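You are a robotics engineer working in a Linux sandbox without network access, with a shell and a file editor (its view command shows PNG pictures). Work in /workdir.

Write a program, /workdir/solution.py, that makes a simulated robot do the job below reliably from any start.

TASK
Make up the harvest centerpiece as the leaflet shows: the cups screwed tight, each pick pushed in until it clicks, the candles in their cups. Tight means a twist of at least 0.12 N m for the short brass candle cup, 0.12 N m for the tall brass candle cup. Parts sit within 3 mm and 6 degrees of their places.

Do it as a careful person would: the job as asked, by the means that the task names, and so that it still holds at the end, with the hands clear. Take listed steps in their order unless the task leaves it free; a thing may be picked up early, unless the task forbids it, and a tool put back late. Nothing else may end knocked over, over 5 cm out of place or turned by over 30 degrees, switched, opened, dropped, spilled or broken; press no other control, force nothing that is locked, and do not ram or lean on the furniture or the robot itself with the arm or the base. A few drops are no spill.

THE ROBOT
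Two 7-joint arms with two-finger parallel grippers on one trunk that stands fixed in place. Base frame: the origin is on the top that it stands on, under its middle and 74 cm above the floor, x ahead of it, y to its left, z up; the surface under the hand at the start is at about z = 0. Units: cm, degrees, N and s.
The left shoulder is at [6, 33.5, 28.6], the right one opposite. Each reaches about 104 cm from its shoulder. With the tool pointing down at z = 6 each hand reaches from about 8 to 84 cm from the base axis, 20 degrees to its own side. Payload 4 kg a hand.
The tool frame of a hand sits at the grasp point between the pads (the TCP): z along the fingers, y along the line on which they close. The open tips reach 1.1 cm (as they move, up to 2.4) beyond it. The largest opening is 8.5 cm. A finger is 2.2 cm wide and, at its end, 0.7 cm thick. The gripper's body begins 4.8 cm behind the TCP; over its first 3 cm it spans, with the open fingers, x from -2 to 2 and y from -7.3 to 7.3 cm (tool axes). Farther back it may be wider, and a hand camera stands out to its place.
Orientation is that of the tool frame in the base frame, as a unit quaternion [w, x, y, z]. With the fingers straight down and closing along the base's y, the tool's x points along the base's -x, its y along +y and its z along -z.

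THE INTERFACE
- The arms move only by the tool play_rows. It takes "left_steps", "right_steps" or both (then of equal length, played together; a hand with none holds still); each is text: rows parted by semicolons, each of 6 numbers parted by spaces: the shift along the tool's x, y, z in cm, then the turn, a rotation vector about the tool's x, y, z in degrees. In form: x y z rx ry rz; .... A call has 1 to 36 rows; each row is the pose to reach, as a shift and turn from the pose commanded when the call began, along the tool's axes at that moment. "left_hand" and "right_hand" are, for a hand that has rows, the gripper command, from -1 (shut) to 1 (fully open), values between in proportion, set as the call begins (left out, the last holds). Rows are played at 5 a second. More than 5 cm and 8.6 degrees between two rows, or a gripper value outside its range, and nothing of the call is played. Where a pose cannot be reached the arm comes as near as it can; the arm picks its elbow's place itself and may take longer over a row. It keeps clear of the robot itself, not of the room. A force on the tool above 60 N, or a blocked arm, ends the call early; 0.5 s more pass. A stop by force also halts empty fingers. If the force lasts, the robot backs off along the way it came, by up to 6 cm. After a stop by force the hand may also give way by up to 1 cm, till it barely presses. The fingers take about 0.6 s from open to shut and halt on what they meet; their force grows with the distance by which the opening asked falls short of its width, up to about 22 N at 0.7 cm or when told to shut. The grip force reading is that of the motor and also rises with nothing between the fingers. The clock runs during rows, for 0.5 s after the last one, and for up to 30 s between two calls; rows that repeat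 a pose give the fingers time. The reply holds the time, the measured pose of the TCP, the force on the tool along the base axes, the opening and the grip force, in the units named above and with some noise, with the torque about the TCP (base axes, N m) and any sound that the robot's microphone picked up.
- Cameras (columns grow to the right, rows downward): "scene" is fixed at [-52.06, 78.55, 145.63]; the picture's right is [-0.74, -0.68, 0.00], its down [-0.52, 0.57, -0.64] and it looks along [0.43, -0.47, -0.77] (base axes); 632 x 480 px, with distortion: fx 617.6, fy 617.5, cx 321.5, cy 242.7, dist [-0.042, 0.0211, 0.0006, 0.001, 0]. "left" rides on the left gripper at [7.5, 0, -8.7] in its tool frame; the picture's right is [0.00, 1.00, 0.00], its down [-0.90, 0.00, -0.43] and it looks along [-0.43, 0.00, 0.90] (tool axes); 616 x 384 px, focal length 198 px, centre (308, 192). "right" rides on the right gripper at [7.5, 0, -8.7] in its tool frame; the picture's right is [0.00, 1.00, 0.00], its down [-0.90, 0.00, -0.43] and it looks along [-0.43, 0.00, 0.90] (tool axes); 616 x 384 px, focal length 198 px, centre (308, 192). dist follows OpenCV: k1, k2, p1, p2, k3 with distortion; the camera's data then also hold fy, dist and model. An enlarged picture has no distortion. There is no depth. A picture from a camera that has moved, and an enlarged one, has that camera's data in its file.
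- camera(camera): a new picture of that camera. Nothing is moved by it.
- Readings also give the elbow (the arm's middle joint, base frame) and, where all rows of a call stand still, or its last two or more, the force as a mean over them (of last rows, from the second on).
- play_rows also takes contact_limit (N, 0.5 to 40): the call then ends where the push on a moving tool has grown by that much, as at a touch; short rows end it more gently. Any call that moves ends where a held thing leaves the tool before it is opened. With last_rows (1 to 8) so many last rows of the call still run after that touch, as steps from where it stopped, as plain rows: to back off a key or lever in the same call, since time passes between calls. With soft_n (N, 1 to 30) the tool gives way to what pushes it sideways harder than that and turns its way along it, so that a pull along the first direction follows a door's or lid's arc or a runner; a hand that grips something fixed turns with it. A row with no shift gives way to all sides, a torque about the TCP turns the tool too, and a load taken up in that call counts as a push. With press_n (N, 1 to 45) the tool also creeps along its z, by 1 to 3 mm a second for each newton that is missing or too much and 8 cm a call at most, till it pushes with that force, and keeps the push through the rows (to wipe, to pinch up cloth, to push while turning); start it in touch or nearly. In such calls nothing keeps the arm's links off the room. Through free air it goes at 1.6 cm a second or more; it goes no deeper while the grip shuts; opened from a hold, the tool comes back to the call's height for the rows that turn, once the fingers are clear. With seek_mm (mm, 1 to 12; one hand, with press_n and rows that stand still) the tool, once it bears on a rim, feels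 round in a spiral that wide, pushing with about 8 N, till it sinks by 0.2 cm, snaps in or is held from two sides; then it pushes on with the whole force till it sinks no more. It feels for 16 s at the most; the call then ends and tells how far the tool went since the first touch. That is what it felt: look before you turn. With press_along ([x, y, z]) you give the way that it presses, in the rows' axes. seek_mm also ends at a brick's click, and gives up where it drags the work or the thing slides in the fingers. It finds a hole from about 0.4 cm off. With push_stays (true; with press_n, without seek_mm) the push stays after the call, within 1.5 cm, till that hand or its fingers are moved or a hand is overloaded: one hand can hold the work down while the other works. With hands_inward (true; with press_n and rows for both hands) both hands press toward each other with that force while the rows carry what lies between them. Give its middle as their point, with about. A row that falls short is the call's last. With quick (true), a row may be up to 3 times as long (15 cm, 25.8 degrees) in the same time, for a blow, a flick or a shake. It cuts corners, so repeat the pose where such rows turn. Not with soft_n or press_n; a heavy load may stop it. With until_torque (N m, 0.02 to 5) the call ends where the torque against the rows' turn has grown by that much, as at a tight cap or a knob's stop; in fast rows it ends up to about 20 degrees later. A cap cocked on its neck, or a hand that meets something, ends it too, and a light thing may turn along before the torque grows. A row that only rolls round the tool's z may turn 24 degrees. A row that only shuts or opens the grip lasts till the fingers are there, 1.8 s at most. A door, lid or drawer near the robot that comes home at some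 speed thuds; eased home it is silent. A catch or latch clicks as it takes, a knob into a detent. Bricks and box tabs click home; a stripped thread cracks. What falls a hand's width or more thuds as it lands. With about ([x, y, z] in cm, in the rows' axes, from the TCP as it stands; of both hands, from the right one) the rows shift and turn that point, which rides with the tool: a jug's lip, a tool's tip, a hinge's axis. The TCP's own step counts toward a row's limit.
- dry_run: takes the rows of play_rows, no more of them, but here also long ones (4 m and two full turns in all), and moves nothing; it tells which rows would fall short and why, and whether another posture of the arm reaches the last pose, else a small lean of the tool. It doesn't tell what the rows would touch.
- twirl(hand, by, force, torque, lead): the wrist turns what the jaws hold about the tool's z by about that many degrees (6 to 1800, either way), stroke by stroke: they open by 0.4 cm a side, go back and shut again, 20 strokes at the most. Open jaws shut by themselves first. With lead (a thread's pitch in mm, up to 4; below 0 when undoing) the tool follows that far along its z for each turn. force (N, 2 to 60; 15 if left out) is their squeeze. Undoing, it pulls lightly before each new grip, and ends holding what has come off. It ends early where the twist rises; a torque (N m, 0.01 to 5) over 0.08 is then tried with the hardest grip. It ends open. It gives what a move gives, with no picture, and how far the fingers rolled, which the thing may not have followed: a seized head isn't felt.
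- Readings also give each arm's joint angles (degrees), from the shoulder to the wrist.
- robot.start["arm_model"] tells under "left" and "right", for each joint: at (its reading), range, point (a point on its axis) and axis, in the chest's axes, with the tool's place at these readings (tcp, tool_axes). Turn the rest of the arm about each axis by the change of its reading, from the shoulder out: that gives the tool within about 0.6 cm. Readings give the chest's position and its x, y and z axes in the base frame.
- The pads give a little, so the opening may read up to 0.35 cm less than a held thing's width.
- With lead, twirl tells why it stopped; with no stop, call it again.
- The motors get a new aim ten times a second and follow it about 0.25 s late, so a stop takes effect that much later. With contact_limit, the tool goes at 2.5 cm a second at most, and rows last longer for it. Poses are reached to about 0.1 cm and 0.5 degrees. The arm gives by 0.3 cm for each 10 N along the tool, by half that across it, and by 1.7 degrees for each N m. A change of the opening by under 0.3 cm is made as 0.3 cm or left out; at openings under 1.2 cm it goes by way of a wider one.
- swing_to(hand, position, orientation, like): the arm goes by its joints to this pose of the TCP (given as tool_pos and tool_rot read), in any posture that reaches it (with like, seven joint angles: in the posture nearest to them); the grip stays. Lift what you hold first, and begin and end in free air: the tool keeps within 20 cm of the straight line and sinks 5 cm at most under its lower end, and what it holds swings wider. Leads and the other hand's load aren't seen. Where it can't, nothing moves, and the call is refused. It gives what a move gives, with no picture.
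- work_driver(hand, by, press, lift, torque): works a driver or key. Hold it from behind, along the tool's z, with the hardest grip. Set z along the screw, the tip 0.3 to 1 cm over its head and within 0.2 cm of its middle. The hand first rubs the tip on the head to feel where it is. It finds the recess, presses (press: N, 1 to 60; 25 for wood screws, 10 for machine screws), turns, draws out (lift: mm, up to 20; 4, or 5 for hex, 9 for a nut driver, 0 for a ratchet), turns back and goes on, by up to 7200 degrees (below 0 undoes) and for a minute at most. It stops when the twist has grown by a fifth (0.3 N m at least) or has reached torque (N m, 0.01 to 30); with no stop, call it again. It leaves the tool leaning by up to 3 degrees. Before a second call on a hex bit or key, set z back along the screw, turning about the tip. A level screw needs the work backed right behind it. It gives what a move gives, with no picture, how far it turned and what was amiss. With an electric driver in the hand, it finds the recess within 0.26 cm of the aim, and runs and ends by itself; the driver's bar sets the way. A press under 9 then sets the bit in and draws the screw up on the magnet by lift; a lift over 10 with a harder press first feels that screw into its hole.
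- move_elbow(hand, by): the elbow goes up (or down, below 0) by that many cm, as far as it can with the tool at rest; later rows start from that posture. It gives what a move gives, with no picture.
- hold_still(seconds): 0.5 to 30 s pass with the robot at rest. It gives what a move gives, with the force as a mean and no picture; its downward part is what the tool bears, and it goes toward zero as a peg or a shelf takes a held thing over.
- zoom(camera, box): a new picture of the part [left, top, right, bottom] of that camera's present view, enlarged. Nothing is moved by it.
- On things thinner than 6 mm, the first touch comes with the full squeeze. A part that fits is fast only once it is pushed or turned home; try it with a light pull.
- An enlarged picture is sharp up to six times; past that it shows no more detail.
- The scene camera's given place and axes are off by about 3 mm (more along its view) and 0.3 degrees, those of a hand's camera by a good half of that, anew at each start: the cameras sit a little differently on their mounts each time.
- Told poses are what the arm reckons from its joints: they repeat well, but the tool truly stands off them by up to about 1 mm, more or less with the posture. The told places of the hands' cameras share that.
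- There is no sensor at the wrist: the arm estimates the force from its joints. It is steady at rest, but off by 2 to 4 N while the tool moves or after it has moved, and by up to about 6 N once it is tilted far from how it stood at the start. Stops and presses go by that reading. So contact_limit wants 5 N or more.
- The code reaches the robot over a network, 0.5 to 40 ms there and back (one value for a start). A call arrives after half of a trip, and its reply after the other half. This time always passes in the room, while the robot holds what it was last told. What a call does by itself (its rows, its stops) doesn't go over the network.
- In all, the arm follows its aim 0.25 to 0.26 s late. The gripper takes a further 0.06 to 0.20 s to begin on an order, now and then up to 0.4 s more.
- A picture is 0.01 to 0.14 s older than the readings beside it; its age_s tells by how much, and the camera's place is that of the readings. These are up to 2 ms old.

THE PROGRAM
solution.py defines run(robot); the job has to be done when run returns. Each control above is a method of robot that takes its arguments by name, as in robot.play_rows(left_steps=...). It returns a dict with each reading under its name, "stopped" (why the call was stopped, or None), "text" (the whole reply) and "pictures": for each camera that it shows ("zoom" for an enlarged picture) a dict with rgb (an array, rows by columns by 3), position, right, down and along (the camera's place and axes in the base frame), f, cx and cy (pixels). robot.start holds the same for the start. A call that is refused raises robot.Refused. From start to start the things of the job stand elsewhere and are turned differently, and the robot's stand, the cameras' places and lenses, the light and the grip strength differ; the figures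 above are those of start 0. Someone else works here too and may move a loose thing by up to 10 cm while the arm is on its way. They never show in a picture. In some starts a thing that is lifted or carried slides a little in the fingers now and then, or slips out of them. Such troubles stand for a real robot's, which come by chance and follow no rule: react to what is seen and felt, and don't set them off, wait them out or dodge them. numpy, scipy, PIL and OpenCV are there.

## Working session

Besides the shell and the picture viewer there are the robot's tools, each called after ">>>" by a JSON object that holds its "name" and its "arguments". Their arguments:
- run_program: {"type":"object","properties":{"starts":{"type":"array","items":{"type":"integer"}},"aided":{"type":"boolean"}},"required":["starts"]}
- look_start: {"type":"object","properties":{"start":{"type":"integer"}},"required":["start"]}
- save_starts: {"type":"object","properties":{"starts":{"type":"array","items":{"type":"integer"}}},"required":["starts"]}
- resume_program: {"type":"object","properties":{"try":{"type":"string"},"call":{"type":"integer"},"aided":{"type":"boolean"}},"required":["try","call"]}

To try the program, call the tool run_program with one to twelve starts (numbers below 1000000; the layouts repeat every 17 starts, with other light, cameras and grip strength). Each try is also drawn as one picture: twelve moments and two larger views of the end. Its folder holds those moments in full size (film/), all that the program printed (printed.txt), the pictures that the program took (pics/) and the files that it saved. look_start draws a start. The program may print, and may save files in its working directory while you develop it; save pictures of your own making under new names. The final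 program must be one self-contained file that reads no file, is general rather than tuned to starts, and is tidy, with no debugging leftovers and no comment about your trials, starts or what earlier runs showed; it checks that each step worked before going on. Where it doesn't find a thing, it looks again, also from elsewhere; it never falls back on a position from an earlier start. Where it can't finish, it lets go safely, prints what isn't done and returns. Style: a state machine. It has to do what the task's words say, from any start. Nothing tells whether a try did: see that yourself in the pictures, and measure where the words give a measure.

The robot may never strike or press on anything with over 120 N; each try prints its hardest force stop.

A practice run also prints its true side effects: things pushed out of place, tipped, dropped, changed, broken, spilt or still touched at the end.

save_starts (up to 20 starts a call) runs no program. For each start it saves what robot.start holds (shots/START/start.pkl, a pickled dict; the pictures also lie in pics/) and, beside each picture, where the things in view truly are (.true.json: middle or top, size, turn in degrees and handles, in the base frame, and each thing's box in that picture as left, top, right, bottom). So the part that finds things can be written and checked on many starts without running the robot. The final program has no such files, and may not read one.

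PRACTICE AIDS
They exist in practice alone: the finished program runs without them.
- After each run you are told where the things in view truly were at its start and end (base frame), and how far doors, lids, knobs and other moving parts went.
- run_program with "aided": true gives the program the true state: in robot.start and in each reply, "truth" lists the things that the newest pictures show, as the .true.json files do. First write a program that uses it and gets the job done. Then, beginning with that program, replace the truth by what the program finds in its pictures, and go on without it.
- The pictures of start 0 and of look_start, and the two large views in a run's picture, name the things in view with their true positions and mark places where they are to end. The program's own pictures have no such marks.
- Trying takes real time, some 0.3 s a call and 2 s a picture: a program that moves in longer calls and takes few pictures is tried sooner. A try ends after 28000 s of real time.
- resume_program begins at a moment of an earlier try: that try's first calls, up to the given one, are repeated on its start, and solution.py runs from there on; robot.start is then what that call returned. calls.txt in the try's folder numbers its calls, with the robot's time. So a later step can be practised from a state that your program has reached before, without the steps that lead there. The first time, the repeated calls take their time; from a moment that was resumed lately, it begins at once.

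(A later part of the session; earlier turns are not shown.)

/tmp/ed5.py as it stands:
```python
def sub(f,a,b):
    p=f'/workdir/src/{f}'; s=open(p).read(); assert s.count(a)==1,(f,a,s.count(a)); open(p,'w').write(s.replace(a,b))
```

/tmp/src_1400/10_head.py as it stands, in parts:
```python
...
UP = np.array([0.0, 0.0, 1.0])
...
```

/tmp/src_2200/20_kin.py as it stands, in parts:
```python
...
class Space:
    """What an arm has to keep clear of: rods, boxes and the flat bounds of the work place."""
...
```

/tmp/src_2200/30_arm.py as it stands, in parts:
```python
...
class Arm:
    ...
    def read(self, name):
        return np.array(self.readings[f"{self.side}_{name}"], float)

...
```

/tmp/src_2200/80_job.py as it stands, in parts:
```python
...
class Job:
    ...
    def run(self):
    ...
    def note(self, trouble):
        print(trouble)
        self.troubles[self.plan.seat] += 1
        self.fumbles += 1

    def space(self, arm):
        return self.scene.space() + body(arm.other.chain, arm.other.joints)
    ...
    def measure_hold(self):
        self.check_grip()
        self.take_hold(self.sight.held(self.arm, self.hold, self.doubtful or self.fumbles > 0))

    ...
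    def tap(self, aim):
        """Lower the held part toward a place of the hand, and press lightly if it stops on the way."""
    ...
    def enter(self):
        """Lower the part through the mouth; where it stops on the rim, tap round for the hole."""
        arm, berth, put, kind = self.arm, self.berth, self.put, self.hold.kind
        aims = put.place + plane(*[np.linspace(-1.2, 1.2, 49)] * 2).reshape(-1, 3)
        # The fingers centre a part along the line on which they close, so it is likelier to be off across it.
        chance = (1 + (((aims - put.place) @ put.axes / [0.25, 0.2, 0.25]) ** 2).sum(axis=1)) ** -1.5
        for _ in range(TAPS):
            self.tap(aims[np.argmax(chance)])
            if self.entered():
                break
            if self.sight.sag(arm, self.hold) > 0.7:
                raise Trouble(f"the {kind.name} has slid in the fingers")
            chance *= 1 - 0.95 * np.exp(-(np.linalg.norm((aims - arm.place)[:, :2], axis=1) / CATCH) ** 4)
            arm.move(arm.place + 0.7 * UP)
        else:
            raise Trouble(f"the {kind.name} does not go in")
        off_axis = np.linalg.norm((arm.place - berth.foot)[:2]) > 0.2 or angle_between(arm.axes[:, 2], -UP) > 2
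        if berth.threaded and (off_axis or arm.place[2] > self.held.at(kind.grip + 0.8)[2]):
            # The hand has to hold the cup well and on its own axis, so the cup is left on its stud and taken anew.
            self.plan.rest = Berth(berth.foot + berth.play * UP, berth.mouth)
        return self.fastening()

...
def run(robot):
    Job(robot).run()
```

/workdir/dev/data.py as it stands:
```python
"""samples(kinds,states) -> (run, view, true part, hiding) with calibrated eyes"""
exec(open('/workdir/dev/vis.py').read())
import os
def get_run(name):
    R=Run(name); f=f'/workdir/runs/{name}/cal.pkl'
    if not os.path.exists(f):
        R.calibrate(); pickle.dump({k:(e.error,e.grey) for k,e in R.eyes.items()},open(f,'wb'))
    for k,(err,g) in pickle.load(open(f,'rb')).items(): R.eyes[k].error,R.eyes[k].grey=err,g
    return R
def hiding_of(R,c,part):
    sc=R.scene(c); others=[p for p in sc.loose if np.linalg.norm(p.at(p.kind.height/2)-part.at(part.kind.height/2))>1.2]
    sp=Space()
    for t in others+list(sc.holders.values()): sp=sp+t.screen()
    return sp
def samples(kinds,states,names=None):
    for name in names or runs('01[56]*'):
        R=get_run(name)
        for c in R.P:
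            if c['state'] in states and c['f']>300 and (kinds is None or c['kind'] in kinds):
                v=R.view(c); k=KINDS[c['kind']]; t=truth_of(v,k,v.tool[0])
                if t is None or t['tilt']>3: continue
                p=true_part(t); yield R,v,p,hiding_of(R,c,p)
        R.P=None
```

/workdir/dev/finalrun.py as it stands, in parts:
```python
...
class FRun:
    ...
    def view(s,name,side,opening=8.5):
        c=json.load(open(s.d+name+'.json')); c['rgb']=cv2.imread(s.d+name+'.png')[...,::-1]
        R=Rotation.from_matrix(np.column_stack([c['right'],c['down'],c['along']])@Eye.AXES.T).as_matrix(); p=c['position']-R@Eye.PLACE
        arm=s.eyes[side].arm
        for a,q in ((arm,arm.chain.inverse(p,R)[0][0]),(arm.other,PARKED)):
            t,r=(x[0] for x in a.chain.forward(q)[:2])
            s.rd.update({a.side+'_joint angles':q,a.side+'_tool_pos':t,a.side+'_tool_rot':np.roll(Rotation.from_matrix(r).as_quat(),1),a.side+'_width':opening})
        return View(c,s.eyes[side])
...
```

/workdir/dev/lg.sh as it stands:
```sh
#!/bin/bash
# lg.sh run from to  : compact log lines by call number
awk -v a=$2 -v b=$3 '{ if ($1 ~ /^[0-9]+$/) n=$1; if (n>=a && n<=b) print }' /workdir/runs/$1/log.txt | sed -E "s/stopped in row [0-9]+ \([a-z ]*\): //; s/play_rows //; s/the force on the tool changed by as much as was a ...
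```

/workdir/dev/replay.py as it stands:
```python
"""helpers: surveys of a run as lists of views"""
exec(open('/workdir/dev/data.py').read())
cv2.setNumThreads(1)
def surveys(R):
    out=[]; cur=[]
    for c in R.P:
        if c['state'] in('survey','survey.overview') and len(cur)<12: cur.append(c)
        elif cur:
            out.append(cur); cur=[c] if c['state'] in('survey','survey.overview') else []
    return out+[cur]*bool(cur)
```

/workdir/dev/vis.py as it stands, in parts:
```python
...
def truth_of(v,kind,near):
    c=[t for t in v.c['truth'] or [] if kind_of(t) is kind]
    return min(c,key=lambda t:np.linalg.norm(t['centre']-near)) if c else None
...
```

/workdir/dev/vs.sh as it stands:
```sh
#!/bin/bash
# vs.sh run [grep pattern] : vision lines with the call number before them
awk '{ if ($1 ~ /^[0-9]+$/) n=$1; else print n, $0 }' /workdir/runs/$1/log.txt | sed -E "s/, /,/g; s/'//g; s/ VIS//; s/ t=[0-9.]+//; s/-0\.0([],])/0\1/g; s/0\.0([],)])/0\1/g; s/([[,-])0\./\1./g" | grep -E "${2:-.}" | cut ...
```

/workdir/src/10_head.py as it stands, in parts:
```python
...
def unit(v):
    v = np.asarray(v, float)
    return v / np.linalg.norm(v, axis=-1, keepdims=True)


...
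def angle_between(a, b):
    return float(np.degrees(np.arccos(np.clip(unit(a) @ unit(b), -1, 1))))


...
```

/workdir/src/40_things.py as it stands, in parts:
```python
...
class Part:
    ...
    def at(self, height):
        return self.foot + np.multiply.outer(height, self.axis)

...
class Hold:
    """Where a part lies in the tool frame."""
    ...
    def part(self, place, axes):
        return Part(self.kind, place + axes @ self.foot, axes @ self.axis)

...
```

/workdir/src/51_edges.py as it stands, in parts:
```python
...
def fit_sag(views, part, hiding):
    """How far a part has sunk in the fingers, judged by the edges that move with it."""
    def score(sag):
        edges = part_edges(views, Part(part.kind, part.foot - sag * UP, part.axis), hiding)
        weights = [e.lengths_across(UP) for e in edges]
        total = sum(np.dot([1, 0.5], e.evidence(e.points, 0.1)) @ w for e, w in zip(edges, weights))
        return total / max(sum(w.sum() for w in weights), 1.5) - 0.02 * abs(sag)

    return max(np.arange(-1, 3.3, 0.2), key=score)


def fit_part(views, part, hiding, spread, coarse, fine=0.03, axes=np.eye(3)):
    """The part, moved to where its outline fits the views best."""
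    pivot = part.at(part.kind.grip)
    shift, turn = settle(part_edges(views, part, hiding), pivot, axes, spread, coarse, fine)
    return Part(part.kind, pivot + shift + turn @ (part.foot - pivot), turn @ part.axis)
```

View /tmp/v.png

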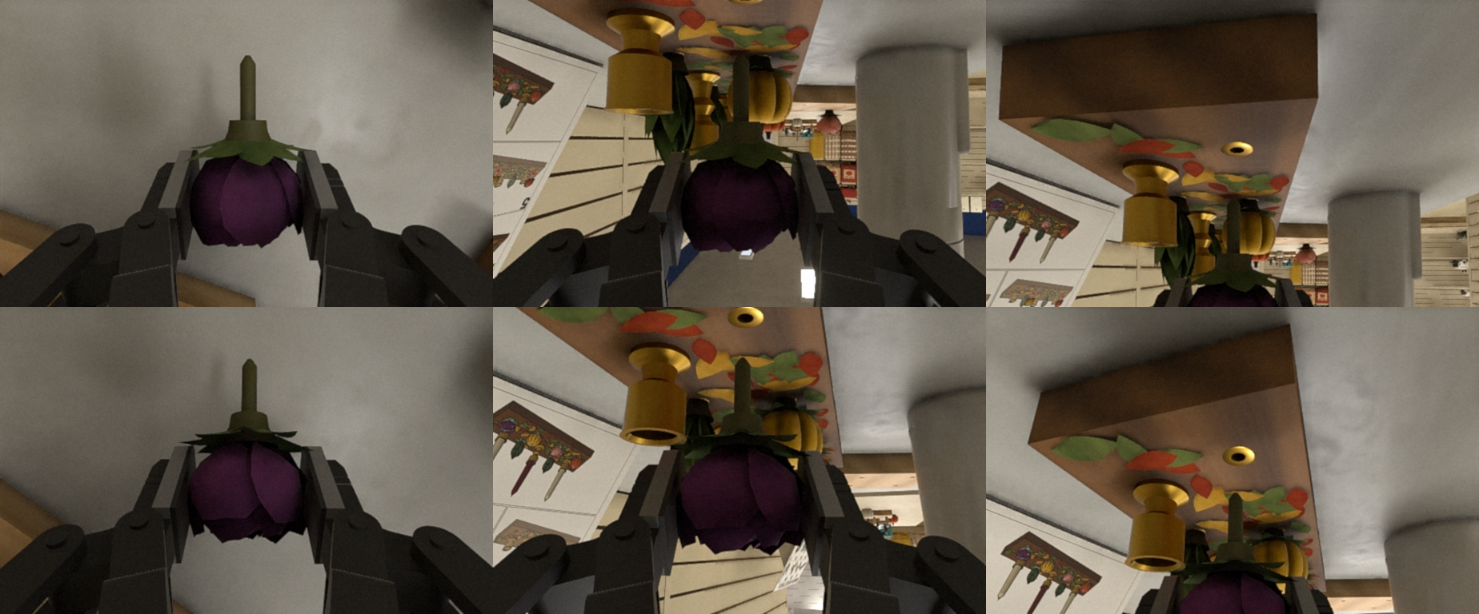

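```bash
cd /workdir; cat > dev/evalheld3.py <<'EOF'
"""evalheld3.py run... : centre error (tool x,z) of held parts before / after fit / after sag+fit"""
exec(open('/workdir/dev/replay.py').read())
for name in sys.argv[2:]:
    R=get_run(name)
    for c in R.P:
        if not c['state'].endswith('held.view_of') or not c['hold']: continue
        v=R.view(c); k=KINDS[c['hold'][0]]; hold=Hold(k,*c['hold'][1:]); mine=hold.part(*v.tool); t=truth_of(v,k,v.tool[0])
        if t is None or (abs(hold.lean)<40)==(sys.argv[1]=='steep'): continue
        across=unit(np.cross(v.tool[1][:,1],mine.axis)); axes=np.column_stack([across,np.cross(mine.axis,across),mine.axis])
        err=lambda p:((p.at(k.height/2)-t['centre'])@axes)[[0,2]].round(2).tolist()
        d=sys.argv[1]=='steep'; f=lambda p:fit_part([v],p,Space(),(.2*d,0,.2,0,2*d,0),.15,axes=axes); sag=fit_sag([v],mine,Space())
        print(name[-2:],c['n'],k.name[:6],'lean %d'%hold.lean,'tilt %d/%d'%(t['tilt'],angle_between(mine.axis,UP)),err(mine),err(f(mine)),'sag %.1f'%sag,err(f(Part(k,mine.foot-sag*UP,mine.axis))) if abs(sag)>.01 else '',flush=True)
    R.P=None
EOF
cp runs/023_start62/cal.pkl runs/024_start62/cal.pkl
(OMP_NUM_THREADS=1 timeout 540 python3 dev/evalheld3.py steep 019_start27 019_start28 019_start29 019_start32 023_start61 023_start62 024_start62 > /tmp/a.txt 2>&1 &
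OMP_NUM_THREADS=1 timeout 540 python3 dev/evalheld3.py steep 023_start63 023_start64 023_start65 023_start66 > /tmp/b.txt 2>&1; wait); cat /tmp/a.txt /tmp/b.txt | sed 's/, /,/g'
```

```text
28 303 leaf p lean -80 tilt 90/90 [0.08,-0.13] [0.01,-0.14] sag 0.2 [-0.06,-0.19]
28 309 leaf p lean -79 tilt 0/0 [-0.03,0.02] [-0.05,-0.05] sag 0.2 [-0.13,-0.18]
32 361 orange lean 45 tilt 67/66 [0.2,-0.2] [0.15,-0.12] sag -0.2 [0.04,-0.1]
32 365 orange lean 45 tilt 1/0 [0.21,-0.13] [0.16,-0.16] sag -0.0 
61 332 leaf p lean -69 tilt 90/89 [0.17,0.26] [0.11,0.21] sag -0.0 
61 337 leaf p lean -69 tilt 4/0 [-0.14,0.61] [0.16,0.43] sag 0.4 [0.04,0.13]
62 213 tall c lean -79 tilt 90/91 [-0.2,-0.03] [-0.0,0.12] sag -0.0 
62 219 tall c lean -77 tilt 0/0 [0.0,0.02] [-0.02,0.02] sag -0.0 
62 37 purple lean -125 tilt 179/177 [0.03,0.13] [-0.04,0.07] sag -0.2 [-0.11,0.03]
62 82 purple lean 60 tilt 88/83 [-0.05,-0.24] [0.17,-0.29] sag 0.4 [0.31,-0.3]
62 87 purple lean 61 tilt 4/0 [0.25,-0.25] [0.3,-0.24] sag -0.0 
62 234 purple lean 61 tilt 9/0 [0.55,-0.33] [0.46,-0.28] sag -0.2 [0.52,-0.21]
62 238 purple lean 61 tilt 9/0 [0.51,-0.25] [0.35,-0.35] sag -0.0 
62 428 purple lean -138 tilt 154/179 [0.2,-1.35] [0.19,-0.37] sag 1.0 [0.21,-0.36]
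62 470 purple lean 44 tilt 68/66 [0.09,-0.19] [0.12,-0.28] sag 0.8 [0.83,-0.51]
62 475 purple lean 44 tilt 1/0 [0.72,-0.44] [0.68,-0.49] sag -0.0 
62 626 purple lean 45 tilt 2/0 [0.92,-0.62] [0.96,-0.45] sag -0.2 [0.93,-0.42]
62 630 purple lean 45 tilt 2/0 [0.92,-0.46] [0.74,-0.49] sag -0.0 
62 785 purple lean 46 tilt 5/0 [0.87,-0.51] [0.85,-0.41] sag -0.2 [0.8,-0.37]
62 789 purple lean 46 tilt 4/0 [0.77,-0.35] [0.76,-0.34] sag -0.0 
62 935 purple lean 45 tilt 8/0 [0.95,-0.43] [0.97,-0.29] sag -0.2 [0.95,-0.27]
62 940 purple lean 45 tilt 9/0 [0.91,-0.32] [0.79,-0.41] sag -0.0 
63 315 short  lean -69 tilt 90/90 [0.03,0.05] [0.08,0.17] sag -0.0 
63 321 short  lean -68 tilt 1/0 [0.13,0.21] [0.07,0.1] sag -0.0 
63 586 orange lean -53 tilt 129/84 [-1.33,-0.88] [-0.95,-0.9] sag -0.6 [-0.8,-0.76]
63 590 orange lean -53 tilt 47/0 [-0.92,-0.95] [-0.92,-0.96] sag 0.2 [-0.95,-1.12]
63 997 cream  lean 89 tilt 91/93 [-0.49,-0.32] [-0.36,-0.38] sag 0.2 [-0.3,-0.33]
63 1038 cream  lean 52 tilt 90/92 [0.25,0.15] [0.17,0.21] sag -0.0 
63 1043 cream  lean 53 tilt 3/0 [0.12,-0.01] [0.21,0.01] sag -0.0 
64 271 tall c lean 90 tilt 90/88 [0.23,0.17] [0.1,0.1] sag -0.0 
64 314 tall c lean 53 tilt 90/91 [0.07,0.1] [0.1,0.06] sag -0.0 
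64 318 tall c lean 53 tilt 1/0 [0.08,0.08] [0.01,0.01] sag -0.0 
64 461 leaf p lean 90 tilt 90/89 [-0.07,-0.06] [-0.05,-0.04] sag -0.0 
64 502 leaf p lean -53 tilt 90/89 [0.07,0.02] [0.08,-0.04] sag -0.0 
64 507 leaf p lean -52 tilt 1/0 [0.07,-0.05] [0.06,-0.1] sag 0.4 [-0.01,-0.44]
64 1370 red ca lean 90 tilt 91/92 [-0.21,-0.25] [0.23,-0.24] sag -0.0 
64 1412 red ca lean 52 tilt 91/91 [-0.04,0.04] [-0.08,0.15] sag -0.0 
64 1418 red ca lean 52 tilt 1/0 [-0.01,0.02] [-0.09,0.07] sag -0.0 
65 211 short  lean 90 tilt 90/90 [0.17,0.08] [0.02,0.02] sag -0.0 
65 255 short  lean 52 tilt 90/91 [0.22,0.06] [0.1,0.01] sag -0.2 [0.06,0.02]
65 290 short  lean 51 tilt 0/0 [0.13,-0.54] [0.06,0.03] sag -0.6 [0.06,0.03]
65 637 pink p lean -53 tilt 69/70 [0.03,-0.06] [-0.03,-0.09] sag -0.0 
65 641 pink p lean -52 tilt 1/0 [-0.02,-0.05] [-0.03,-0.07] sag -0.0 
65 941 red ca lean -61 tilt 82/79 [-0.04,0.03] [-0.2,0.16] sag 0.6 [-0.4,-0.04]
65 983 red ca lean -60 tilt 81/83 [0.08,0.08] [-0.28,0.06] sag 1.2 [-0.35,-0.07]
65 1021 red ca lean -79 tilt 91/90 [0.17,0.06] [0.11,0.04] sag 0.2 [0.01,-0.03]
65 1025 red ca lean -79 tilt 1/0 [0.15,-0.04] [0.15,0.07] sag -0.0 
66 153 tall c lean -60 tilt 90/89 [-0.01,0.12] [0.02,0.24] sag -0.0 
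66 157 tall c lean -60 tilt 1/0 [-0.01,0.18] [-0.07,0.06] sag -0.0 
66 292 yellow lean 52 tilt 67/65 [-0.03,-0.06] [-0.01,-0.09] sag -0.0 
66 298 yellow lean 52 tilt 1/0 [-0.02,-0.17] [0.02,-0.17] sag -0.0 
```

```bash
cd /workdir; (OMP_NUM_THREADS=1 timeout 560 python3 dev/evalheld3.py flat 020_start35 020_start36 020_start37 020_start39 020_start40 020_start41 020_start47 020_start48 020_start50 > /tmp/a.txt 2>&1 &
OMP_NUM_THREADS=1 timeout 560 python3 dev/evalheld3.py flat 023_start61 023_start62 023_start63 023_start64 023_start65 023_start66 018_start0 018_start25 019_start29 > /tmp/b.txt 2>&1; wait); cat /tmp/a.txt /tmp/b.txt | sed 's/, /,/g' > /tmp/c.txt; wc -l /tmp/c.txt; grep -oE "sag -?[0-9.]+" /tmp/c.txt | sort | uniq -c; grep -vE "sag -?0\.[024]" /tmp/c.txt
```

```text
535 /tmp/c.txt
    351 sag -0.0
     31 sag -0.2
      6 sag -0.4
      1 sag -0.6
    121 sag 0.2
     10 sag 0.4
      2 sag 0.6
      1 sag 1.0
      1 sag 1.8
      1 sag 2.0
      6 sag 2.2
      2 sag 2.4
      2 sag 2.6
61 119 short  lean 12 tilt 0/0 [-0.05,2.52] [-0.05,2.0] sag 2.6 [-0.04,-0.02]
61 124 short  lean 12 tilt 1/0 [-0.12,1.83] [-0.12,1.86] sag 1.8 [-0.12,-0.01]
61 130 short  lean 12 tilt 0/0 [-0.07,1.94] [-0.07,1.91] sag 2.0 [-0.07,0.04]
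63 681 orange lean 19 tilt 65/0 [-2.07,0.51] [-2.07,0.43] sag 0.6 [-2.07,-0.12]
64 130 short  lean 0 tilt 0/0 [-0.09,2.23] [-0.09,2.17] sag 2.2 [-0.09,0.03]
64 134 short  lean 0 tilt 1/0 [-0.14,2.22] [-0.14,2.56] sag 2.2 [-0.15,0.06]
64 141 short  lean 0 tilt 1/0 [-0.09,2.58] [-0.09,2.75] sag 2.6 [-0.09,0.03]
64 148 short  lean 4 tilt 1/0 [-0.28,2.56] [-0.28,2.53] sag 2.4 [-0.28,0.19]
64 973 red ca lean 9 tilt 0/0 [0.05,1.86] [0.05,1.91] sag 2.2 [0.05,-0.29]
64 978 red ca lean 9 tilt 0/0 [0.07,1.94] [0.07,1.95] sag 2.2 [0.07,-0.1]
64 1123 red ca lean 9 tilt 2/0 [-0.08,2.15] [-0.08,2.2] sag 2.4 [-0.09,0.17]
64 1266 red ca lean 9 tilt 4/0 [0.38,2.22] [0.38,2.21] sag 2.2 [0.38,0.03]
64 1273 red ca lean 10 tilt 3/0 [0.31,2.18] [0.31,2.19] sag 2.2 [0.32,0.02]
65 444 leaf p lean 25 tilt 1/0 [-0.01,0.93] [-0.01,0.02] sag 1.0 [-0.01,-0.0]
65 511 orange lean 35 tilt 1/0 [-0.03,0.2] [-0.03,-0.03] sag 0.6 [-0.04,-0.04]
65 846 purple lean 29 tilt 0/0 [0.14,-0.76] [0.14,-0.12] sag -0.6 [0.13,-0.1]
```

```bash
cd /workdir; cat > /tmp/e.py <<'EOF'
exec(open('/tmp/ed5.py').read())
sub('51_edges.py','''    """How far a part has sunk in the fingers, judged by the edges that move with it."""''',
'''    """How far an upright part has sunk in the fingers, judged by the edges that move with it; 0 if it is little."""''')
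sub('51_edges.py','''    return max(np.arange(-1, 3.3, 0.2), key=score)
''','''    best = max(np.arange(-1, 3.3, 0.2), key=score) if part.upright else 0
    return best if abs(best) > 0.5 else 0
''')
sub('80_job.py','''        chance = (1 + (((aims - put.place) @ put.axes / [0.25, 0.2, 0.25]) ** 2).sum(axis=1)) ** -1.5
''','''        spread = [0.6, 0.2, 0.6] if self.doubtful else [0.25, 0.2, 0.25]
        chance = (1 + (((aims - put.place) @ put.axes / spread) ** 2).sum(axis=1)) ** -1.5
''')
sub('80_job.py','''self.hold, self.doubtful or self.fumbles > 0))''','''self.hold, self.doubtful))''')
sub('80_job.py','''        self.fumbles += 1
''','''        self.fumbles += 1
        self.doubtful = True
''')
EOF
python3 /tmp/e.py; grep -n "doubtful" src/*.py; (cat dev/resume.py; echo "RESUME=('023_start62',484,6)") > /tmp/m.py; dev/build.sh dev /tmp/m.py
```

```text
src/56_sight.py:55:    def held(self, arm, hold, doubtful):
src/56_sight.py:62:        found = fit_part(views, part, hiding, (0.2 * doubtful, 0, 0.2, 0, 2 * doubtful, 0), 0.15, axes=axes)
src/80_job.py:44:        self.surveyed = self.doubtful = False
src/80_job.py:73:        self.doubtful = True
src/80_job.py:103:        self.take_hold(self.sight.held(self.arm, self.hold, self.doubtful))
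src/80_job.py:238:        self.put, self.fumbles, self.doubtful = take, 0, half_in or not part.upright
src/80_job.py:276:        spread = [0.6, 0.2, 0.6] if self.doubtful else [0.25, 0.2, 0.25]
2078 solution.py
```

>>> {"name": "resume_program", "arguments": {"try": "023_start62", "call": 462, "aided": true}}

```text
start 62: the program ran to its end; ended at 2303 s after 516 calls; force stops 0; side effects: cp purple peony on the floor; picture: runs/025_start62/film.png
truly, at the start (base frame, cm): centerpiece board middle [22.0, 23.4, 1.9], turned -93.0 degrees; cream taper candle middle [30.8, -12.4, 7.4], turned -81.0 degrees; red taper candle middle [31.7, -17.9, 7.4], turned -81.0 degrees; cream taper candle middle [30.0, -6.8, 7.4], turned -81.0 degrees; short brass candle cup middle [19.9, -9.1, 2.1], turned -126.0 degrees; tall brass candle cup middle [5.8, -10.9, 3.3], turned -104.0 degrees; short brass candle cup middle [0.6, -10.0, 2.1], turned -83.0 degrees; orange velvet pumpkin pick middle [15.6, 50.2, 4.3], turned -106.0 degrees; pink peony pick middle [11.0, 58.7, 4.0], turned -106.0 degrees; yellow velvet pumpkin pick middle [17.5, 56.8, 4.3], turned -106.0 degrees; purple peony pick middle [9.1, 52.2, 4.0], turned -106.0 degrees; green leaf pick middle [24.1, 54.8, 5.2], turned -106.0 degrees; green leaf pick middle [22.1, 48.3, 5.2], turned -106.0 degrees; centerpiece leaflet middle [48.6, 10.3, 13.3], turned -87.0 degrees; taper holder middle [30.8, -12.4, 1.3], turned -81.0 degrees; pick holder middle [16.6, 53.5, 1.4], turned -106.0 degrees
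truly, at the end (base frame, cm): centerpiece board middle [22.1, 23.5, 1.9], turned -93.0 degrees; cream taper candle middle [30.8, -12.4, 7.4], turned -81.0 degrees; red taper candle middle [31.7, -17.9, 7.4], turned -81.0 degrees; cream taper candle middle [30.0, -6.8, 7.4], turned -81.0 degrees; short brass candle cup middle [23.6, 11.4, 5.1], turned -75.0 degrees; tall brass candle cup middle [24.3, 23.4, 6.3], turned -165.0 degrees; short brass candle cup middle [25.0, 35.3, 5.1], turned 57.0 degrees; orange velvet pumpkin pick middle [20.1, 37.6, 4.5], turned -66.0 degrees; pink peony pick middle [19.6, 28.4, 4.2], turned 153.0 degrees; yellow velvet pumpkin pick middle [19.0, 19.0, 4.5], turned -131.0 degrees; purple peony pick middle [-48.6, 13.5, -72.5], turned -107.0 degrees; green leaf pick middle [24.4, 17.3, 5.4], turned 145.0 degrees; green leaf pick middle [25.1, 29.3, 5.4], turned -108.0 degrees
the purple peony needs a new grip
the purple peony was put down on the table
the purple peony is not seen in its seat
the purple peony is not seen in its seat
the purple peony is not seen in its seat
no purple peony is seen within reach
no purple peony is seen within reach
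no purple peony is seen within reach
no purple peony is seen within reach
no purple peony is seen within reach
no purple peony is seen within reach
no purple peony is seen within reach
not done: purple peony, cream candle, red candle, cream candle
calls 516 cpu 209 troubles 12
```

```bash
cd /workdir; cp /tmp/final_021.py solution.py; r=$(ls runs | tail -1); dev/vs.sh $r . 200 | head -40
```

```text
22 read_table [0,0,0] 7 [(pink peony,[11.03,58.65,4.0]),(red candle,[31.64,-17.85,7.4]),(cream candle,[30.02,-6.77,7.4]),(cream candle,[30.83,-12.12,7.4]),(purple peony,[32.48,29.84,3.77],[-.02,.06,-1
22 PLAN purple peony left cost 6.9 z [-.19 -.6  -.78] y [ 0.96 -.26 -.03] open 5.2 rest False shove None
28 locate purple peony ([-.16,-.04,.03],180,179.1)  [[.45,.46]]
34 held purple peony ([.1,-.03,.05],180,178.2) was ([-.14,-.03,.03],180,179.0) dfoot [-.23,0,.18]  []
34 TROUBLE the purple peony needs a new grip
41 TROUBLE the purple peony was put down on the table
67 read_table [0,0,0] 7 [(pink peony,[11.01,58.65,4.0]),(red candle,[31.68,-17.91,7.4]),(cream candle,[29.96,-6.71,7.4]),(cream candle,[30.83,-12.25,7.4]),(purple peony,[17.64,-9.51,2.14],[.85,.52,.08
67 PLAN purple peony left cost 5.7 z [-.35 -.21 -.91] y [-.52  0.85  0.  ] open 6.2 rest False shove None
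74 locate purple peony ([-.22,.01,-.1],88,83.6)  [[.56,.62]]
80 held purple peony ([-.17,.03,-.19],88,83.3) was ([-.24,.03,-.09],88,83.6) dfoot [-.12,0,.09]  []
85 held purple peony ([.09,.06,-.22],4,.2) was ([.07,.06,-.23],4,.4) dfoot [-.02,0,0]  []
86 measure_board 8 [-.29,-.23,-.27] was [0,0,0] [[.45,.29]]
196 confirm FAILED the purple peony is not seen in its seat [[.47,.11]]
196 TROUBLE the purple peony is not seen in its seat
222 read_table [-.29,-.23,-.27] 7 [(pink peony,[11.06,58.69,4.0]),(red candle,[31.65,-17.86,7.4]),(purple peony,[19.18,8.11,4.9]),(cream candle,[29.97,-6.82,7.4]),(cream candle,[30.78,-12.42,7.4])]  [
222 PLAN purple peony right cost 1.4 z [-.26 -.22 -.94] y [ 0.64 -.77  0.  ] open 6.2 rest False shove None
226 locate purple peony ([-2.76,.14,.7],60,0)  [[.58,.36]]
232 held purple peony ([-2.81,-.09,-.04],60,.3) was ([-2.81,-.09,.7],60,.3) dfoot [.25,0,.69]  []
236 held purple peony ([-2.84,-.11,-.02],60,.1) was ([-2.84,-.11,-.03],60,.1) dfoot [0,0,0]  []
237 measure_board 8 [.15,.03,-.39] was [-.29,-.23,-.27] [[.48,.34]]
260 confirm FAILED the purple peony is not seen in its seat [[.46,.1]]
260 TROUBLE the purple peony is not seen in its seat
284 read_table [.15,.03,-.39] 7 [(pink peony,[11.03,58.61,4.0]),(red candle,[31.5,-17.88,7.4]),(purple peony,[17.61,9.01,4.9]),(cream candle,[29.99,-6.74,7.4]),(cream candle,[30.73,-12.09,7.4])]  []
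284 PLAN purple peony right cost 1.1 z [-.32 -.12 -.94] y [ 0.34 -.94  0.  ] open 6.2 rest False shove None
288 locate purple peony ([-2.9,.22,.7],59,0)  [[.58,.36]]
313 confirm FAILED the purple peony is not seen in its seat [[.24,0]]
313 TROUBLE the purple peony is not seen in its seat
339 read_table [.15,.03,-.39] 7 [(pink peony,[11.08,58.62,4.0]),(red candle,[31.68,-17.9,7.4]),(cream candle,[29.99,-6.75,7.4]),(cream candle,[30.83,-12.15,7.4])]  [[.31,.12],[.4,.16]]
339 PLAN pink peony left cost 6.6 z [ 0.   -.5  -.87] y [1. 0. 0.] open 6.2 rest False shove None
346 locate pink peony ([-.19,.05,0],0,0)  [[.69,.61]]
352 held pink peony ([-.19,.02,-.22],0,0) was ([-.19,.02,0],0,0) dfoot [.11,0,.19]  []
356 held pink peony ([-.18,.06,-.2],0,.2) was ([-.18,.06,-.23],0,.2) dfoot [-.02,0,-.03]  []
357 measure_board 7 [.05,.01,-.11] was [.15,.03,-.39] [[.5,.4]]
364 confirm pink peony ([.01,-.04,0],0,0)  [[.61,.41]]
364 TROUBLE no purple peony is seen within reach
385 read_table [.05,.01,-.11] 8 [(red candle,[31.63,-17.84,7.4]),(cream candle,[29.91,-6.67,7.4]),(cream candle,[30.79,-12.37,7.4])]  [[.28,.12],[.26,0]]
385 TROUBLE no purple peony is seen within reach
407 read_table [.05,.01,-.11] 8 [(cream candle,[30.87,-12.36,7.4]),(cream candle,[30.05,-6.7,7.4]),(red candle,[31.84,-18.34,7.4])]  [[.35,.13],[.33,.11]]
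407 TROUBLE no purple peony is seen within reach
430 read_table [.05,.01,-.11] 8 [(red candle,[31.64,-17.95,7.4]),(cream candle,[29.97,-6.71,7.4]),(cream candle,[30.64,-12.17,7.4])]  [[.32,.18],[.32,.18]]
```

```bash
cd /workdir; dev/lg.sh 025_start62 86 197 200 | grep -E "press|click|push|release" | sed -E 's/ q \[[^]]*\]//; s/enter\.//; s/ left//; s/\{press_n: //; s/HELD//' | head -60; cat dev/taps.py | head -40
```

```text
91 1454.0 tap.press 9} p [18.07,8.82,8.33] w 4.24 F [-2.2,2.5,9.6]   d=[-0.11,-0.05,-0.19] tilt 5/0
96 1460.1 tap.press 9} p [18.07,9.06,8.31] w 4.24 F [-1.9,0.3,8.6]   d=[-0.1,-0.06,-0.24] tilt 6/0
101 1466.8 tap.press 9} p [17.94,8.65,8.31] w 4.24 F [-1.5,2.7,8.8]   d=[-0.06,-0.03,-0.32] tilt 7/0
106 1473.0 tap.press 9} p [17.82,8.45,8.3] w 4.24 F [0.5,3.5,8.9]   d=[-0.07,-0.05,-0.33] tilt 7/0
112 1480.3 tap.press 9} p [18.23,9.29,8.27] w 4.24 F [0.8,3.6,8.3]   d=[-0.08,-0.05,-0.38] tilt 8/0
119 1488.4 tap.press 9} p [17.85,9.0,8.24] w 4.24 F [-2.2,2.9,7.8]   d=[-0.08,-0.05,-0.42] tilt 9/1
125 1495.8 tap.press 9} p [17.76,8.26,8.2] w 4.24 F [1.0,2.9,8.8]   d=[-0.1,-0.04,-0.48] tilt 11/0
130 1502.7 tap.press 9} p [18.24,9.61,8.22] w 4.24 F [0.8,3.1,8.5]   d=[0.05,0.0,-0.49] tilt 12/0
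137 1510.9 tap.press 9} p [17.97,9.34,8.18] w 4.24 F [1.2,4.7,9.0]   d=[0.01,-0.07,-0.51] tilt 13/0
143 1518.0 tap.press 9} p [17.78,8.85,8.14] w 4.24 F [-0.4,3.2,8.8]   d=[0.01,0.03,-0.58] tilt 14/1
149 1525.4 tap.press 9} p [18.22,8.58,8.06] w 4.24 F [-0.5,3.5,8.6]   d=[-0.01,0.03,-0.73] tilt 17/0
156 1533.6 tap.press 9} p [18.38,9.13,7.99] w 4.24 F [-0.2,3.5,7.8]   d=[0.04,-0.03,-0.75] tilt 19/0
162 1541.1 tap.press 9} p [18.1,8.44,7.85] w 4.24 F [-0.6,5.6,9.8]   d=[-0.02,0.04,-0.93] tilt 23/0
169 1549.4 tap.press 9} p [17.74,8.22,7.72] w 4.24 F [1.0,5.0,8.9]   d=[0.05,0.02,-1.12] tilt 26/1
176 1558.0 click.press 10} p [17.7,7.89,5.7] w 4.2 F [1.9,-0.2,0.8]   d=[0.0,0.01,-1.69] tilt 41/0
177 1559.9 click.press 14} p [17.76,8.26,4.97] w 4.2 F [-0.2,8.0,13.0]   d=[-0.27,0.1,-2.1] tilt 53/0
178 1561.8 click.press 8} p [17.76,8.26,4.97] w 4.2 F [-0.1,7.3,8.5]   d=[-0.27,0.1,-2.1] tilt 53/0
179 1564.1 click.release {left_hand: 0.33} p [17.75,8.26,4.97] w 5.68 F [-1.6,1.5,-2.8]   d=[-0.22,0.22,-2.0] tilt 59/1
180 1565.9 click.release  p [17.68,8.01,9.32] w 5.68 F [-0.1,1.6,-1.8]  
181 1567.5 push.reach.park  p [17.69,8.02,16.33] w 5.68 F [-0.8,2.4,-1.8]  
182 1570.2 push.reach.park swing_to  p [36.45,11.27,36.93] w 5.68 F [-2.4,0.2,-0.7]  
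183 1572.8 push.reach.park swing_to  p [35.09,32.87,66.12] w 5.68 F [-1.6,-0.5,-3.0]  
184 1575.1 push.reach swing_to right  p [40.5,-6.59,45.53] w 8.48 F [0.2,0.8,0.9]  
185 1577.4 push.reach swing_to right  p [18.16,9.49,21.24] w 8.48 F [-1.0,0.5,0.1]  
186 1580.9 push.reach right {contact_limit: 15} p [18.31,9.49,14.26] w 8.48 F [0.2,1.1,-0.1]  
187 1583.2 push right {right_hand: -1.0} p [18.31,9.4,14.23] w 0.0 F [-0.1,0.7,-0.2]  
188 1586.8 push right {contact_limit: 7} p [18.22,9.46,10.25] w 0.0 F [-0.3,0.7,0.6]  
189 1588.7 push.press right 20} p [18.3,9.55,9.65] w 0.0 F [0.6,-3.9,20.1]  
190 1590.6 push.press right 28} p [18.36,9.54,9.63] w 0.0 F [0.8,-5.4,27.9]  
191 1592.5 push.press right 36} p [18.45,9.62,9.6] w 0.0 F [1.3,-7.0,36.2]  
192 1594.4 push.press right 45} p [18.56,9.98,9.65] w 0.0 F [2.7,-5.1,44.2]  
193 1596.1 push right  p [17.84,8.93,11.8] w 0.0 F [-0.3,0.5,-0.1]  
194 1597.5 push right  p [18.26,9.52,14.3] w 0.0 F [0.0,0.7,-0.4]  
195 1599.4 push right {right_hand: 0.40} p [18.26,9.53,14.3] w 6.0 F [0.0,0.5,-0.4]  
import sys,re,glob
for f in sorted(sum([glob.glob(f'/workdir/runs/{p}/log.txt') for p in sys.argv[1:]],[])):
    out=[]; n=0; prev=''; kind=''
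    for l in open(f):
        w=l.split()
        if l.startswith('VIS held') and 'FAILED' not in l: kind=w[2][:2]+w[3][0]
        if not w[0].isdigit(): continue
        if w[2].startswith('enter'):
            down="'contact_limit': 7" in l
            if down and prev!='down': n+=1
            prev='down' if down else ''
        elif n: out.append(f'{kind}{n}'); n=0; prev=''
    print(f.split('/')[-2],' '.join(out))
```

```bash
cd /workdir; cat > /tmp/th.py <<'EOF'
import glob,re
for f in sorted(glob.glob('/workdir/runs/0[12]*/log.txt')):
    if f.split('/')[-2]<'019': continue
    out=[]; Z=[]; kind=''; tilt=[]
    for l in open(f,errors='ignore'):
        w=l.split()
        if l.startswith('VIS held') and 'FAILED' not in l and not Z: kind=w[2][:2]+w[3][0]
        if not w or not w[0].isdigit(): continue
        if w[2].startswith('enter'):
            if w[2]=='enter.tap.press': z=float(re.search(r' p \[[^,]*, [^,]*, ([^\]]*)\]',l).group(1)); t=(re.search(r'tilt (\d+)',l) or [0,'?'])[1]; last=(z,t)
            elif w[2]=='enter': Z.append(last[0]); tilt.append(last[1])
        elif Z:
            if len(Z)>2: out.append(f'{kind}:{len(Z)} first-min {Z[0]-min(Z):.2f} max-min {max(Z)-min(Z):.2f} t{tilt[0]}>{tilt[-1]}')
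            Z=[]; tilt=[]
    if out: print(f.split('/')[-2],' | '.join(out))
EOF
python3 /tmp/th.py; for r in runs/019* runs/023*; do dev/vs.sh $(basename $r) 'locate' 120 | grep -E '\),[0-9]{2,3},[0-9]{2,3}\.|\],[0-9]{2,3},[0-9]{2,3}\.' | awk '{print $3,$4,$5}' | tr '\n' ';'; done
```

```text
023_start64 rec:25 first-min 0.03 max-min 0.21 t1>2 | rec:25 first-min 0.03 max-min 0.20 t1>3
024_start62 pup:25 first-min 0.13 max-min 0.13 t4>9 | pup:13 first-min 0.40 max-min 0.42 t9>21 | pup:25 first-min 0.05 max-min 0.08 t1>2 | pup:25 first-min 0.08 max-min 0.09 t1>4 | pup:25 first-min 0.11 max-min 0.11 t4>8 | pup:25 first-min 0.12 max-min 0.12 t8>12
025_start62 pup:14 first-min 0.61 max-min 0.61 t5>26
leaf pick ([.07,.11,.02],90,90.2);orange pumpkin ([-.02,.08,-.32],66,66.6);leaf pick ([-.13,.06,.23],90,89.4);tall cup ([.02,.07,-.28],90,91.8);short cup ([-.06,-.01,.02],90,90.8);orange pumpkin ([.79,-.11,-1.63],125,79.7);orange pumpkin ([.6,-.36,-1.32],125,84.5);cream candle ([-.25,-.16,.48],91,93.6);cream candle ([.03,-.06,-.25],91,92.8);tall cup ([.15,-.01,-.2],90,88.4);tall cup ([.02,.01,-.12],90,91.6);leaf pick ([-.1,-.1,.04],90,89.9);leaf pick ([-.02,.2,.12],90,89.1);red candle ([-.2,.02,.2],91,92.4);red candle ([-.03,-.07,.03],91,91.7);short cup ([.12,-.06,-.21],90,90.2);short cup ([-.08,-.07,-.23],90,92.0);pink peony ([.08,-.02,-.03],69,70.3);red candle ([-.42,-.01,-.29],83,76.9);red candle ([-.03,.01,-.12],83,79.6);red candle ([-.24,.04,-.29],89,84.0);red candle ([0,-.01,-.33],89,83.3);red candle ([.02,-.04,.19],91,90.3);tall cup ([-.09,-.09,-.04],90,89.9);yellow pumpkin ([-.11,-.09,-.02],66,65.9);
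```

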